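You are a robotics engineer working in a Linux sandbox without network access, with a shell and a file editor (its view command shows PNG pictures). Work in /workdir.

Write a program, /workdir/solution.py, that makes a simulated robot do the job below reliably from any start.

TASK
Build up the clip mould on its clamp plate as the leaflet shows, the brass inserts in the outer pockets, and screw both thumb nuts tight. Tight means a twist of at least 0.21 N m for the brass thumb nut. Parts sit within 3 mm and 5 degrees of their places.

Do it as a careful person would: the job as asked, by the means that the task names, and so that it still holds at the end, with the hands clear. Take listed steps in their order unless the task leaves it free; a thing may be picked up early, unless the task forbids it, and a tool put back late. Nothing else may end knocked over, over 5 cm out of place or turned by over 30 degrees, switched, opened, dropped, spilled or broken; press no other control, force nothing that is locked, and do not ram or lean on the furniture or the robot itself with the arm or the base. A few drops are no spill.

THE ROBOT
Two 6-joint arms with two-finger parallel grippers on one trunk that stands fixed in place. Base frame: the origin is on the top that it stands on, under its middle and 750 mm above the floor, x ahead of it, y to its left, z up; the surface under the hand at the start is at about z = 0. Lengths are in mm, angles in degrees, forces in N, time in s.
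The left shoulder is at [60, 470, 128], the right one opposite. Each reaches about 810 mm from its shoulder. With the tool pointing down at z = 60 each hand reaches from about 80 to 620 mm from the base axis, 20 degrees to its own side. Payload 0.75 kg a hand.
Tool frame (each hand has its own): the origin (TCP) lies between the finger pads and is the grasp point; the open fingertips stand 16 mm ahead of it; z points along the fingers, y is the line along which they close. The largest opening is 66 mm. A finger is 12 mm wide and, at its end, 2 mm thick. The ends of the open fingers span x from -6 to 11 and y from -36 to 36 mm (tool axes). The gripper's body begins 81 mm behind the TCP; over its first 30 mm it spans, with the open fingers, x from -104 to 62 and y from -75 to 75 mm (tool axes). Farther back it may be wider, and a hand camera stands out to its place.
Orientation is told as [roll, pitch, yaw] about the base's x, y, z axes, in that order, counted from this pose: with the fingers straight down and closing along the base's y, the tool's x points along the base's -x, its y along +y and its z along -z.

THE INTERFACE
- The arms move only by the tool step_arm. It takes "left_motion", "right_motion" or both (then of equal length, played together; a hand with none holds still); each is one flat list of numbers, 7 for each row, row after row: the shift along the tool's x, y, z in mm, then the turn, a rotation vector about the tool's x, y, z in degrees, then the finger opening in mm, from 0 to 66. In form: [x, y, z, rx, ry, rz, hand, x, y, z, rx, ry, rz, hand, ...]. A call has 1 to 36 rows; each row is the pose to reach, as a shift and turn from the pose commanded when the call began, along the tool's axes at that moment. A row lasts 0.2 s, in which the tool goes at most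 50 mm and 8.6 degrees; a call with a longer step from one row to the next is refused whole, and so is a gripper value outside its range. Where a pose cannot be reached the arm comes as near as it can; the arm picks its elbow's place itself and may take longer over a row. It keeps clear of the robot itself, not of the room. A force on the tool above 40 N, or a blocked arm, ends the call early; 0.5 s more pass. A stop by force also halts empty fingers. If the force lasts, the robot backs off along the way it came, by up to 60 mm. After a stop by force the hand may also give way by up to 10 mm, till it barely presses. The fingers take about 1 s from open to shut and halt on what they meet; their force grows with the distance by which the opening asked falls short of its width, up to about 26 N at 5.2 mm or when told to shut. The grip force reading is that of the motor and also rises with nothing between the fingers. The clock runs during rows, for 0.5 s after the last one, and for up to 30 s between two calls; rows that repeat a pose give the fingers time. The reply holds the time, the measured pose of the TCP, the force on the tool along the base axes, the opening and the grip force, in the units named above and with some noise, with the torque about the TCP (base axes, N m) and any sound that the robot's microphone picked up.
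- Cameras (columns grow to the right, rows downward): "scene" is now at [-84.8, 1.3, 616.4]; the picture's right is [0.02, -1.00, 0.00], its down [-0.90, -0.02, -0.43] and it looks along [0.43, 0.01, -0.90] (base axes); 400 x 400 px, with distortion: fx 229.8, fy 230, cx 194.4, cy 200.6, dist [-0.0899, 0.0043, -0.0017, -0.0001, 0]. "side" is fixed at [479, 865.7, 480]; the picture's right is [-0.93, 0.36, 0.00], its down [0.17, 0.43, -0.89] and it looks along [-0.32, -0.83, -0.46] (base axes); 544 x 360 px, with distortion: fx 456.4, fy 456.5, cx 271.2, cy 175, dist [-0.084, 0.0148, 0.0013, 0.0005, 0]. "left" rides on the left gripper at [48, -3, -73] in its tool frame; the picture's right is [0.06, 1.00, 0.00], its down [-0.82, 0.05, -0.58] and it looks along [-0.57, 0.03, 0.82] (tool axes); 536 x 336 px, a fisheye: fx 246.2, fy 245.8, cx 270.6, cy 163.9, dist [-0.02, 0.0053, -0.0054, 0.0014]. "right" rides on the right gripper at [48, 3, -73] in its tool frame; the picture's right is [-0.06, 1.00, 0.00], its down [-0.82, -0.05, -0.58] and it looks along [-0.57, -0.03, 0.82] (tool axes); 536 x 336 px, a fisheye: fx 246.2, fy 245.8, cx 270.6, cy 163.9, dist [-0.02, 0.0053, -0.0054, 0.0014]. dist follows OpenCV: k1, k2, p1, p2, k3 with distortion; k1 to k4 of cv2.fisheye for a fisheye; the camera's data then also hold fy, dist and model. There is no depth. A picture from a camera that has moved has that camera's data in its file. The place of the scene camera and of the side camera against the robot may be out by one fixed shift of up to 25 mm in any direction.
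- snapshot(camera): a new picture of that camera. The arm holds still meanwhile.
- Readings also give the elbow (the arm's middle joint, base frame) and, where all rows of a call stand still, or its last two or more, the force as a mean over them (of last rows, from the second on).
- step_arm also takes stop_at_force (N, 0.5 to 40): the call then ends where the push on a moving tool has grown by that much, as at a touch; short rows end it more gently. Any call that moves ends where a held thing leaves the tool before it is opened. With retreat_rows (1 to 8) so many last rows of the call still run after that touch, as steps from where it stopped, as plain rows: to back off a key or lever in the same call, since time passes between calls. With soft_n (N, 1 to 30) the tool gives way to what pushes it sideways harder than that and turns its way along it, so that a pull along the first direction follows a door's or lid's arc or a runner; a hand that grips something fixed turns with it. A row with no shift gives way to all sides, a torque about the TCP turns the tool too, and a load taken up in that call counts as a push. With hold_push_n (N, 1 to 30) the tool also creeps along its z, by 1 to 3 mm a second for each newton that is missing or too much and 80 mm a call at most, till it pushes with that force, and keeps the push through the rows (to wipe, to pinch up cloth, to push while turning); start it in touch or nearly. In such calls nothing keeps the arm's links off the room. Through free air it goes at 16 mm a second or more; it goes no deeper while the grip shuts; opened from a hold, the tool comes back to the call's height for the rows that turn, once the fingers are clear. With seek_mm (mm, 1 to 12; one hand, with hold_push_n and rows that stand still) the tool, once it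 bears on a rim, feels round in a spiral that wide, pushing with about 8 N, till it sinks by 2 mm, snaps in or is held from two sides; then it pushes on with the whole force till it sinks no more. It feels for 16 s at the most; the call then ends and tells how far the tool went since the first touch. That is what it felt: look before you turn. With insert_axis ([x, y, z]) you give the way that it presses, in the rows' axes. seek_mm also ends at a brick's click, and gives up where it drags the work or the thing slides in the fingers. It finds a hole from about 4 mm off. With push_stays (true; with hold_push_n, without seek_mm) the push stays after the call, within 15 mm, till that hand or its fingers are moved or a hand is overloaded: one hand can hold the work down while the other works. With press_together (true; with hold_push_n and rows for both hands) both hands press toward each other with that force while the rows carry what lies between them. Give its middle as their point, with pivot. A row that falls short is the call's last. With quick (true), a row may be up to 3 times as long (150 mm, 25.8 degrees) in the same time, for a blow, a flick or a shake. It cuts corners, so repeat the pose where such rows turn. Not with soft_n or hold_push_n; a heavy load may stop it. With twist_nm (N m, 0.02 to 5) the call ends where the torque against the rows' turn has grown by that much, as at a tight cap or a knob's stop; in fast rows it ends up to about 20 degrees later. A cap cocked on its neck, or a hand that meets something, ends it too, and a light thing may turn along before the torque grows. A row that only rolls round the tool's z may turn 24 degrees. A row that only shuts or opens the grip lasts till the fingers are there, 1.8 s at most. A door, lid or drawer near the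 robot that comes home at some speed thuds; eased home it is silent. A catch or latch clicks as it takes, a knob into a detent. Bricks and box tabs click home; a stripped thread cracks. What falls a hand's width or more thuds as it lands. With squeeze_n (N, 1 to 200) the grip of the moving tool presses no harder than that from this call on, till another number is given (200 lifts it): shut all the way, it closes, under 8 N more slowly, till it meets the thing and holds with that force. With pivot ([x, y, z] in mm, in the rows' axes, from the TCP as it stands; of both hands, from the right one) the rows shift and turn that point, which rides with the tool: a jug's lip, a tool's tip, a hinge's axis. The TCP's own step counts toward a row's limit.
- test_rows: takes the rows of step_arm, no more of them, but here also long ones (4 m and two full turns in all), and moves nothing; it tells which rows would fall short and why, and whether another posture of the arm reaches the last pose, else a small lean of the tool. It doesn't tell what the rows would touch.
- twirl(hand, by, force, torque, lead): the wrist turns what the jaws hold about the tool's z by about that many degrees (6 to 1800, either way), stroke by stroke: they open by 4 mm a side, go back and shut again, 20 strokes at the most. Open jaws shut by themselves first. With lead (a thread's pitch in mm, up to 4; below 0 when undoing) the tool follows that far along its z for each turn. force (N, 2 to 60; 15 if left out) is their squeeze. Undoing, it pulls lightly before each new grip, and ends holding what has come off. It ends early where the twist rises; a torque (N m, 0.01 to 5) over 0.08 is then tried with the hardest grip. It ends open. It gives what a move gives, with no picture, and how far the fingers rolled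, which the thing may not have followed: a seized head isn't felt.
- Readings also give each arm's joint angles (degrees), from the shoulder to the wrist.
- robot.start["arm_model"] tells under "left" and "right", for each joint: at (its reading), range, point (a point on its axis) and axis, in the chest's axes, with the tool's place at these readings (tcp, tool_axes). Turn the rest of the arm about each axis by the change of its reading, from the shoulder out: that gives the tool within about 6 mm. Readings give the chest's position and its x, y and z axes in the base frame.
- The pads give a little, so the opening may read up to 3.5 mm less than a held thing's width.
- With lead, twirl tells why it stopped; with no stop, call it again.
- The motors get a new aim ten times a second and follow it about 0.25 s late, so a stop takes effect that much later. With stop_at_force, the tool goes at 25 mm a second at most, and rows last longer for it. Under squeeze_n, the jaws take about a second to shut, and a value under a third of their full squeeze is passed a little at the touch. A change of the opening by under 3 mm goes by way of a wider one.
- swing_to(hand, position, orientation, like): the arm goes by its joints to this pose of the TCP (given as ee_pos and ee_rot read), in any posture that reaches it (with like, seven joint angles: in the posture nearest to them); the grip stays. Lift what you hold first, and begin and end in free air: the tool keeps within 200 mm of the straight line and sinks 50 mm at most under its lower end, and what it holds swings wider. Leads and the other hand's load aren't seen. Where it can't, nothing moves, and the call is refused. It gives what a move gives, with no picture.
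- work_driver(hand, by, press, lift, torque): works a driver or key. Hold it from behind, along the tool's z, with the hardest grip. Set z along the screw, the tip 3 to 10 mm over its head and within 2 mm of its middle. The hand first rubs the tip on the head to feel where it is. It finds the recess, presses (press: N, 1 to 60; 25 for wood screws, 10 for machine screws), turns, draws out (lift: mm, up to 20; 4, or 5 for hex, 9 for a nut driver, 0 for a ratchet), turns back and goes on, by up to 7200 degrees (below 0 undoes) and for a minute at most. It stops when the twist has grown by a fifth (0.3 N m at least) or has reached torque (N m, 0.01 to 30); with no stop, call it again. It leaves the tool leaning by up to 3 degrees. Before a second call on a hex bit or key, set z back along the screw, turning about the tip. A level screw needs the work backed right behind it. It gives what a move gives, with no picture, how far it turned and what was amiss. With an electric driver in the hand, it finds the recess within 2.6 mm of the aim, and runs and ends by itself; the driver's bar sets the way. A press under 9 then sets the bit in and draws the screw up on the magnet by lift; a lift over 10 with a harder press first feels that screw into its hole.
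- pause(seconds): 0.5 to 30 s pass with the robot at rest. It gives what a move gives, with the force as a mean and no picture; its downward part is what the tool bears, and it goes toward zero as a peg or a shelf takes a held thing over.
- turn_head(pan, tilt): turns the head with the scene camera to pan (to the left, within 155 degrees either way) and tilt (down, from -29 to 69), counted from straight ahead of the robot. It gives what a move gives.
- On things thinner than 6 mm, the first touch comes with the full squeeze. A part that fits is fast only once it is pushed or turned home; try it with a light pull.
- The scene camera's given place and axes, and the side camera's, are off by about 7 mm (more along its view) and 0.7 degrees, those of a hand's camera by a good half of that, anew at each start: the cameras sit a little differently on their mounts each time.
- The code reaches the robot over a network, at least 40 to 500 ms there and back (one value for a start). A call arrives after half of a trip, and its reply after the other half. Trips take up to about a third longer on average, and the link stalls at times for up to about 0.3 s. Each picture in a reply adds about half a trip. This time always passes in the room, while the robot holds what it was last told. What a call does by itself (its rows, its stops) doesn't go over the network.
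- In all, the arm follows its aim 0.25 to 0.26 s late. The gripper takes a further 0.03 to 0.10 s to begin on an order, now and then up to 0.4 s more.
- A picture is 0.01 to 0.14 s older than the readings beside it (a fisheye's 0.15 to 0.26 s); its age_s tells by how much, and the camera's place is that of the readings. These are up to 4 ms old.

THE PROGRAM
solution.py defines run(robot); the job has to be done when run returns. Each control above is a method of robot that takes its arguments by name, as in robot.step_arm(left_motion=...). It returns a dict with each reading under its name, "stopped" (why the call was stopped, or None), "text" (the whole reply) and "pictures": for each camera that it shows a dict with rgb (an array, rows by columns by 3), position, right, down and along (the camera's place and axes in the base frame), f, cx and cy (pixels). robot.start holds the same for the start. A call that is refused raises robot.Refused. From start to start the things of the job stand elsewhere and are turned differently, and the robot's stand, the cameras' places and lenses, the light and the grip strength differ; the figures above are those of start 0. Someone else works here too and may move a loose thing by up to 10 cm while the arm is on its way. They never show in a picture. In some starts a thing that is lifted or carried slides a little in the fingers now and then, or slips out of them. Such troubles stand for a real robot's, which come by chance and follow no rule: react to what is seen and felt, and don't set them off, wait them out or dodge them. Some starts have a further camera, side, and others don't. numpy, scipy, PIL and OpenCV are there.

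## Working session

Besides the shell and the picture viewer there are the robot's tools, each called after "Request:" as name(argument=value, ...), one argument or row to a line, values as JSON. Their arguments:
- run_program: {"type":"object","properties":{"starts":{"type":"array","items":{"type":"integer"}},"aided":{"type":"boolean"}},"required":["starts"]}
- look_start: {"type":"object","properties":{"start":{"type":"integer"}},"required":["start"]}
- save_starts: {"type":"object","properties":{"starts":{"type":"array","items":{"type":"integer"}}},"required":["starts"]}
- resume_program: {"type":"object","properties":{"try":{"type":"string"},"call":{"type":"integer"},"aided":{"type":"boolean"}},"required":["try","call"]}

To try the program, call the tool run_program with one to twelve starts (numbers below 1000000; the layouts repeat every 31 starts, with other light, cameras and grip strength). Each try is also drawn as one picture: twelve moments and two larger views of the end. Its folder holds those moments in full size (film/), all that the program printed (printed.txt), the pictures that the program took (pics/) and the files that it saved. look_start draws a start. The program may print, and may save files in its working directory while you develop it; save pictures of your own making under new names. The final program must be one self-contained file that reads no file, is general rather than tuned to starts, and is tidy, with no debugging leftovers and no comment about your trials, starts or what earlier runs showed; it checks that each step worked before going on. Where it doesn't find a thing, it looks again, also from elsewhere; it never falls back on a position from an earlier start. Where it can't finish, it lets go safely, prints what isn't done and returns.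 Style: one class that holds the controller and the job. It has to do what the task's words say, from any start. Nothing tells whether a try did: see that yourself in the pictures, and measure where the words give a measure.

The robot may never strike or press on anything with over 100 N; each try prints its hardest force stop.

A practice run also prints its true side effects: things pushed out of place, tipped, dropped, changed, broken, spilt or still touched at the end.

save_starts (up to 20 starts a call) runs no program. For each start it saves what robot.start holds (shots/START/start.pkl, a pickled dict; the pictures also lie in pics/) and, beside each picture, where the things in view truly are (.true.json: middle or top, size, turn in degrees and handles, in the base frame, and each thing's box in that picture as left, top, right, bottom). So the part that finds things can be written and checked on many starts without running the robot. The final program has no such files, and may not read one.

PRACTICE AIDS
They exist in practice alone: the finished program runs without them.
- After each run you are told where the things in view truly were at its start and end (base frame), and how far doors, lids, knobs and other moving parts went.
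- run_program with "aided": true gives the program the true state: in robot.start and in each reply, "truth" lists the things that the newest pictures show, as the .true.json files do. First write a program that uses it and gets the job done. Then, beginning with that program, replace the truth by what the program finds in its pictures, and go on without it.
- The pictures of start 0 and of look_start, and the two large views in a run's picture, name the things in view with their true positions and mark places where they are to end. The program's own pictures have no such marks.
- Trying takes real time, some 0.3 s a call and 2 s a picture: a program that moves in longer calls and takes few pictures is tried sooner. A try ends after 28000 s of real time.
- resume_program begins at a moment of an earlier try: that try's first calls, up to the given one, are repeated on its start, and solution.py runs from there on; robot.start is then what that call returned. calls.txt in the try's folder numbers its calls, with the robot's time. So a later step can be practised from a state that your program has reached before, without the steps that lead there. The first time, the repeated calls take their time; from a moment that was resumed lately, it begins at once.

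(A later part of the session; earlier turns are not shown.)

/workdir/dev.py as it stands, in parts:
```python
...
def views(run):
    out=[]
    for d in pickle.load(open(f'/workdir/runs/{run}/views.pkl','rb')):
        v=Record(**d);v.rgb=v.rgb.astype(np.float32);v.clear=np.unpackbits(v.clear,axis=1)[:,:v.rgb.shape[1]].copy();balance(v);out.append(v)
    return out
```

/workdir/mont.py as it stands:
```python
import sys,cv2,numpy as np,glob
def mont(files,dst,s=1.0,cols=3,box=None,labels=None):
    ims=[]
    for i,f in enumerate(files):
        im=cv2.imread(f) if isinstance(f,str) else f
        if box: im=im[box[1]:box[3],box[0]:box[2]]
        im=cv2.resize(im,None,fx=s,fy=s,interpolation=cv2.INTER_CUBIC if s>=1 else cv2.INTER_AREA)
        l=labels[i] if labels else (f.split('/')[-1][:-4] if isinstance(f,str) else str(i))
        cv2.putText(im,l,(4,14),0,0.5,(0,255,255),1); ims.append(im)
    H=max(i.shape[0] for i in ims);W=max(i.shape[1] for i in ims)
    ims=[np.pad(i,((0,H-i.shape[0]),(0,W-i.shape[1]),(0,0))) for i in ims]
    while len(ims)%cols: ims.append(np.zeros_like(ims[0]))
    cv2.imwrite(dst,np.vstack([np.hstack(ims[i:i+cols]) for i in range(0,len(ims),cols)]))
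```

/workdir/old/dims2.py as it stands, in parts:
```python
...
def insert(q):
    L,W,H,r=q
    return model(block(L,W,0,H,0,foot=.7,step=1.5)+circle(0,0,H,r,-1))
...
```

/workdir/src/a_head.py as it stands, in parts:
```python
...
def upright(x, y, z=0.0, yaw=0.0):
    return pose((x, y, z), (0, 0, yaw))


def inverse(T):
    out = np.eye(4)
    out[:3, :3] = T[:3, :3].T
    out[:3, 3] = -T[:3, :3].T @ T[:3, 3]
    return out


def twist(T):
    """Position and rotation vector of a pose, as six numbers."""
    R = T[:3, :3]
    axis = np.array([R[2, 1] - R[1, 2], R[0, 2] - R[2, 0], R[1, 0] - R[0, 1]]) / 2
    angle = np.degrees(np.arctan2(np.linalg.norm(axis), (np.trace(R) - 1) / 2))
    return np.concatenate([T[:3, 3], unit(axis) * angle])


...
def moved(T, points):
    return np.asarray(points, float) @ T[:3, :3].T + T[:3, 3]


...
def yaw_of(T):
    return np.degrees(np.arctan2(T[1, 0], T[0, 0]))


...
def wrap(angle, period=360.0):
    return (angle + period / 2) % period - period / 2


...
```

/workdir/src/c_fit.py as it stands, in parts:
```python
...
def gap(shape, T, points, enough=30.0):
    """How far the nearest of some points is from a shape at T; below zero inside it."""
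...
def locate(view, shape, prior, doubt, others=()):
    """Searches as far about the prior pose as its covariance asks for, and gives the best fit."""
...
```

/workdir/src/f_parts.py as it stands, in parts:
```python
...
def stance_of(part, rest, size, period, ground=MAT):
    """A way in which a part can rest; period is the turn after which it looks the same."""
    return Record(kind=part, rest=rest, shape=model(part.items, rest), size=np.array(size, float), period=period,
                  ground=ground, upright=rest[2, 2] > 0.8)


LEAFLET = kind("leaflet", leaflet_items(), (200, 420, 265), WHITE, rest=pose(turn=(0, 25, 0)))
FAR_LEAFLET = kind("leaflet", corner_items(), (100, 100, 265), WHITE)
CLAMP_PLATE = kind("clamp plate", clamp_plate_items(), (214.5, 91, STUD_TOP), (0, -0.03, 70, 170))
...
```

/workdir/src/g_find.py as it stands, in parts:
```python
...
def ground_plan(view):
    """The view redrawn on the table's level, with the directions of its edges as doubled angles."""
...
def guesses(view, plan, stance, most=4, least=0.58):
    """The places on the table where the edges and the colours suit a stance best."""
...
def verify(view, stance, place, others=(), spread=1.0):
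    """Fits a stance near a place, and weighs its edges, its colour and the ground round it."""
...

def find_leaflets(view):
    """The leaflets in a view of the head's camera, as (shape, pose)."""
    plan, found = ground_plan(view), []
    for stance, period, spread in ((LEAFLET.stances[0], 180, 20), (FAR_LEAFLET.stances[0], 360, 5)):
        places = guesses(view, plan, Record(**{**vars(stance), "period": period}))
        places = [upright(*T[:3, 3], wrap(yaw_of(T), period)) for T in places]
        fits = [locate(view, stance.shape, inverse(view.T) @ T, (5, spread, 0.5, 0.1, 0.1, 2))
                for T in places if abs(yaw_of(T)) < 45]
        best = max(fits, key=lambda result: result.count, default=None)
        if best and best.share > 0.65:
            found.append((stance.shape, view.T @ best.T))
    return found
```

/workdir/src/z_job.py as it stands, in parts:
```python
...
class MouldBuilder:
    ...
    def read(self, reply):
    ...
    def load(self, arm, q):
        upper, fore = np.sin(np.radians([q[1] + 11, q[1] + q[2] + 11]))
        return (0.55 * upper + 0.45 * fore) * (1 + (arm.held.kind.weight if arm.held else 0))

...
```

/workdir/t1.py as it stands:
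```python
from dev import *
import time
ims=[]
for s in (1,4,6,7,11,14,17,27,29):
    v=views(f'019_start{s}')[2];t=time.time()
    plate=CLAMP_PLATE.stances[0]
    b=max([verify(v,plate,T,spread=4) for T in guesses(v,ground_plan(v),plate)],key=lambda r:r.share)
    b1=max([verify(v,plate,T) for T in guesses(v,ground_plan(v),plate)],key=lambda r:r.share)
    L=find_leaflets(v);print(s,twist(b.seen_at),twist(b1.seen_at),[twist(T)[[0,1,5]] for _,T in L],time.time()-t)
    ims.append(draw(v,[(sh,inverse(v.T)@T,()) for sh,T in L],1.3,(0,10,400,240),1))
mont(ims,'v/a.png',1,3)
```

View /workdir/v/a.png

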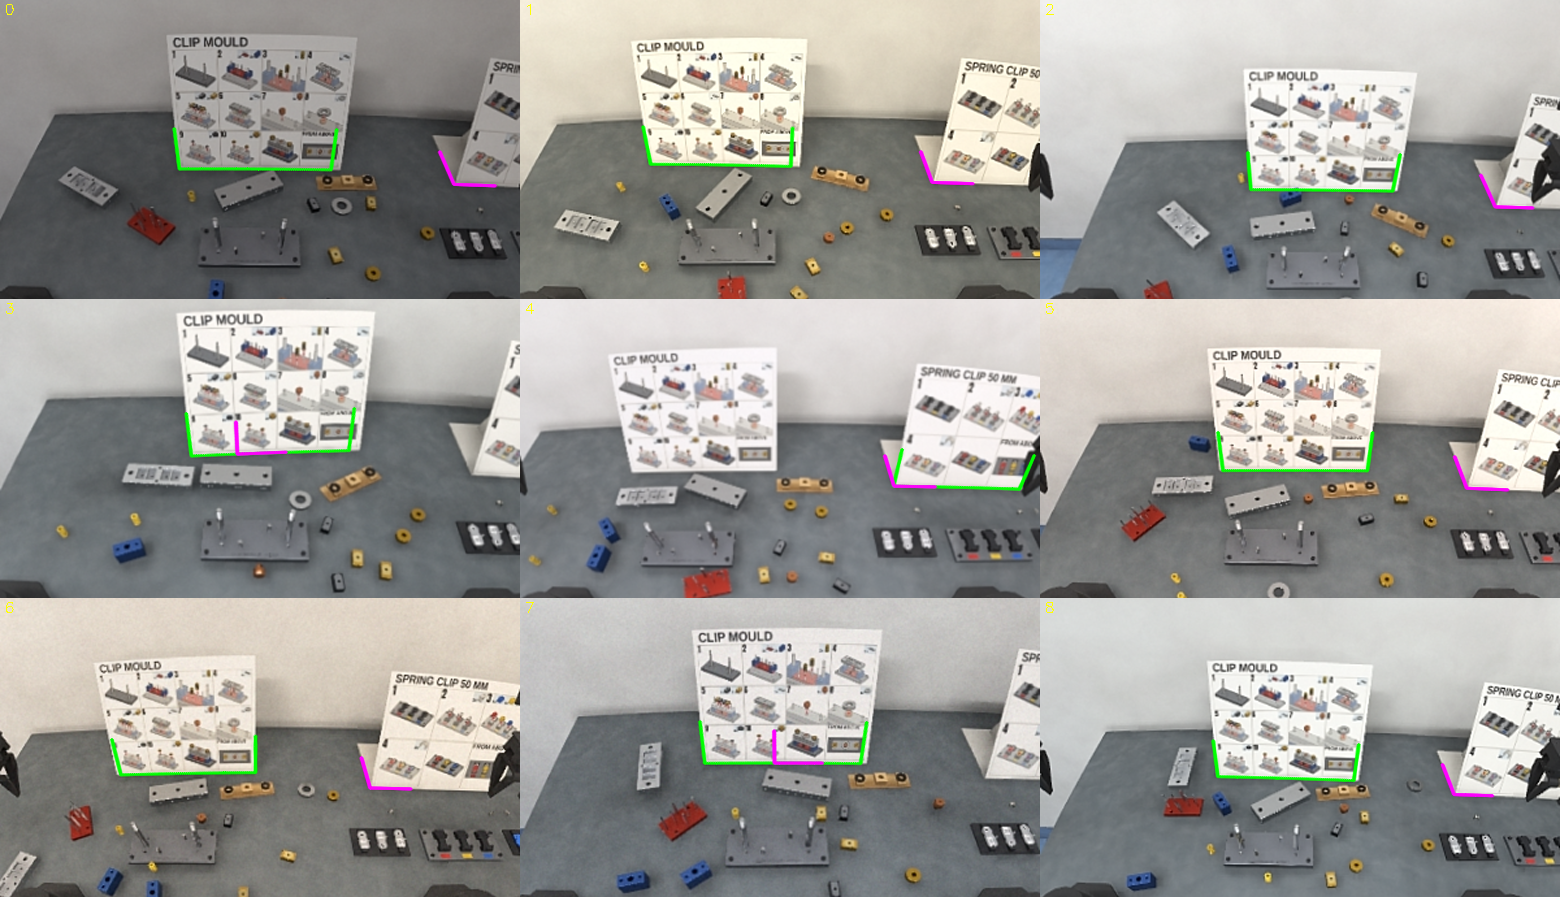

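```bash
cd /workdir && python - <<'E'
s=open('src/g_find.py').read()
s=s[:s.index("def find_leaflets")]+'''def find_leaflets(view):
    """The leaflets in a view of the head's camera, as (shape, pose)."""
    plan, found = ground_plan(view), []
    for part, period, spread in ((LEAFLET, 180, (8, 14, 12)), (FAR_LEAFLET, 360, (5, 5, 0.5))):
        stance = stance_of(part, part.stances[0].rest, part.size, period)
        places = [upright(*T[:3, 3], wrap(yaw_of(T), period)) for T in guesses(view, plan, stance, 8, 0.8)]
        fits = [locate(view, stance.shape, inverse(view.T) @ T, (*spread, 0.1, 0.1, 1.9))
                for T in places if abs(yaw_of(T)) < 45]
        for result in sorted(fits, key=lambda result: -result.count):
            T = view.T @ result.T
            T[2, 3] = 0
            edge = moved(T @ stance.rest, stance.shape.edges[:, :3])
            if result.share > 0.7 and all(gap(shape, other, edge) > 20 for shape, other in found):
                found.append((stance.shape, T))
    return found
'''
open('src/g_find.py','w').write(s)
E
sed -i 's/^    L=find_leaflets(v);print.*/    import dev;zs=[];f0=dev.locate;dev.locate=lambda *a:(lambda r:(zs.append((round(r.count),round(r.share,2),*(v.T@r.T)[:3,3].round().tolist())),r)[1])(f0(*a));L=find_leaflets(v);dev.locate=f0;print(s,sorted(zs)[::-1][:2],[twist(T)[[0,1,5]].round().tolist() for _,T in L],round(time.time()-t))/' t1.py; python t1.py
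```

```text
1 [(114, np.float64(0.86), 537.0, -4.0, -2.0), (80, np.float64(1.0), 489.0, -558.0, -0.0)] [[537.0, -4.0, -0.0], [489.0, -558.0, -0.0]] 4
4 [(115, np.float64(0.86), 567.0, 158.0, 0.0), (80, np.float64(1.0), 503.0, -463.0, -0.0)] [[567.0, 158.0, -2.0], [503.0, -463.0, -0.0]] 4
6 [(133, np.float64(0.99), 467.0, -88.0, 16.0), (79, np.float64(0.99), 426.0, -602.0, -0.0)] [[467.0, -88.0, -0.0], [426.0, -602.0, -0.0]] 4
7 [(115, np.float64(0.85), 569.0, -48.0, 3.0), (80, np.float64(1.0), 567.0, 41.0, -0.0)] [[569.0, -48.0, 3.0]] 4
11 [(114, np.float64(0.86), 495.0, -568.0, -3.0), (110, np.float64(0.83), 546.0, 199.0, 3.0)] [[495.0, -568.0, 0.0], [546.0, 199.0, 0.0]] 3
14 [(134, np.float64(1.0), 531.0, -1.0, 11.0), (80, np.float64(0.99), 480.0, -499.0, -0.0)] [[531.0, -1.0, -0.0], [480.0, -499.0, -1.0]] 4
17 [(134, np.float64(1.0), 527.0, 203.0, 14.0), (118, np.float64(0.89), 469.0, -553.0, 13.0)] [[527.0, 203.0, 0.0], [469.0, -553.0, -1.0]] 4
27 [(135, np.float64(1.0), 522.0, -33.0, 21.0), (80, np.float64(0.99), 496.0, -576.0, 0.0)] [[522.0, -33.0, -0.0], [496.0, -576.0, 0.0]] 5
29 [(134, np.float64(1.0), 509.0, 18.0, 18.0), (79, np.float64(1.0), 468.0, -490.0, -0.0)] [[509.0, 18.0, -2.0], [468.0, -490.0, -0.0]] 3
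```

```bash
cd /workdir && python - <<'E'
s=open('src/g_find.py').read()
s=s[:s.index("def find_leaflets")]+'''def find_leaflets(view):
    """The leaflets in a view of the head's camera, as (shape, pose); their size tells the camera's true height."""
    plan, eye, found = ground_plan(view), view.T[:3, 3], []
    for part, period, levels in ((LEAFLET, 180, (-24, -8, 8, 24)), (FAR_LEAFLET, 360, (0,))):
        stance = stance_of(part, part.stances[0].rest, part.size, period)
        places = [upright(*(T[:3, 3] + (eye - T[:3, 3]) * z / eye[2]), wrap(yaw_of(T), period))
                  for T in guesses(view, plan, stance, 6, 0.8) for z in levels]
        fits = [locate(view, stance.shape, inverse(view.T) @ T, (5, 12, 5, 0.1, 0.1, 1.9))
                for T in places if abs(yaw_of(T)) < 45]
        for result in sorted(fits, key=lambda result: -result.count):
            T = view.T @ result.T
            T[2, 3] = 0
            edge = moved(T @ stance.rest, stance.shape.edges[:, :3])
            if result.share > 0.7 and all(gap(shape, other, edge) > 20 for shape, other in found):
                found.append((stance.shape, T))
    return found
'''
open('src/g_find.py','w').write(s)
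E
python t1.py; python - <<'E'
import sys;sys.path.insert(0,'/workdir')
from dev import *
for s in (1,6,7,14,27,29):
    V=views(f'019_start{s}');L=find_leaflets(V[2]);out=[]
    for v in V[12:]:
        r=locate(v,L[0][0],inverse(v.T)@L[0][1],(10,10,2,.5,.5,1.5))
        if r.count>60 and r.share>.9: out.append(twist(v.T@r.T)[[0,1,5]].round(1))
    b=verify(V[2],CLAMP_PLATE.stances[0],guesses(V[2],ground_plan(V[2]),CLAMP_PLATE.stances[0])[0]);d=pickle.load(open(f'runs/019_start{s}/cp_swept.pkl','rb'))[1] if 0 else None
    print(s,twist(L[0][1])[[0,1,5]],'mould',b.T[:2,3],out)
E
```

```text
1 [(135, np.float64(1.0), 502.0, -16.0, 33.0), (114, np.float64(0.86), 540.0, -3.0, -5.0)] [[502.0, -16.0, -0.0], [489.0, -558.0, -0.0]] 4
4 [(133, np.float64(1.0), 532.0, 136.0, 34.0), (115, np.float64(0.86), 564.0, 157.0, 3.0)] [[532.0, 136.0, -2.0], [503.0, -463.0, -0.0]] 4
6 [(133, np.float64(0.99), 467.0, -88.0, 16.0), (133, np.float64(0.99), 465.0, -88.0, 19.0)] [[467.0, -88.0, -0.0], [426.0, -602.0, -0.0]] 4
7 [(119, np.float64(0.88), 550.0, -67.0, 22.0), (118, np.float64(0.89), 602.0, -89.0, -27.0)] [[550.0, -67.0, 3.0]] 4
11 [(134, np.float64(1.0), 517.0, 200.0, 32.0), (113, np.float64(0.86), 499.0, -571.0, -8.0)] [[517.0, 200.0, 0.0], [499.0, -571.0, 0.0], [470.0, -552.0, 0.0]] 4
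14 [(134, np.float64(1.0), 531.0, -1.0, 11.0), (134, np.float64(1.0), 528.0, -1.0, 14.0)] [[531.0, -1.0, -0.0], [480.0, -498.0, -1.0]] 4
17 [(134, np.float64(1.0), 527.0, 203.0, 13.0), (134, np.float64(1.0), 523.0, 202.0, 17.0)] [[527.0, 203.0, 0.0], [470.0, -554.0, -1.0]] 4
27 [(135, np.float64(1.0), 523.0, -33.0, 19.0), (135, np.float64(1.0), 520.0, -33.0, 22.0)] [[523.0, -33.0, -0.0]] 5
29 [(134, np.float64(1.0), 510.0, 18.0, 17.0), (134, np.float64(1.0), 507.0, 19.0, 20.0)] [[510.0, 18.0, -2.0], [468.0, -490.0, -0.0]] 3
1 [502.17 -16.33  -0.36] mould [277.01   3.56] [array([511.1, -22.6,   0.6]), array([509.5, -23. ,   1.1]), array([511.9, -22.5,   0.7]), array([512.1, -22.3,   0.5])]
6 [467.36 -88.21  -0.49] mould [214.44 -47.31] [array([476. , -93.7,  -0.3]), array([473.3, -92. ,  -0.1])]
7 [550.3  -66.54   2.96] mould [291.96 -10.84] [array([535.2, -65.5,   3.3]), array([521.5, -48.7,   4.3]), array([514.7, -47.3,   4. ])]
14 [530.67  -0.84  -0.06] mould [277.66  51.09] [array([533.8,   7.5,   1. ]), array([527.6,   4.8,   1.2]), array([519.6,   4.8,   1. ])]
27 [523.15 -32.64  -0.17] mould [274.29 -10.86] [array([519.6, -23.9,  -0.5]), array([519.6, -19.9,  -0.2]), array([521.9, -19.9,  -0.2]), array([520.2, -20.6,  -0.5])]
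29 [510.08  18.25  -2.16] mould [268.4   59.44] [array([514.2,   5.3,  -2. ]), array([522.1,  11.3,  -1.5]), array([522.3,  12.3,  -1. ])]
```

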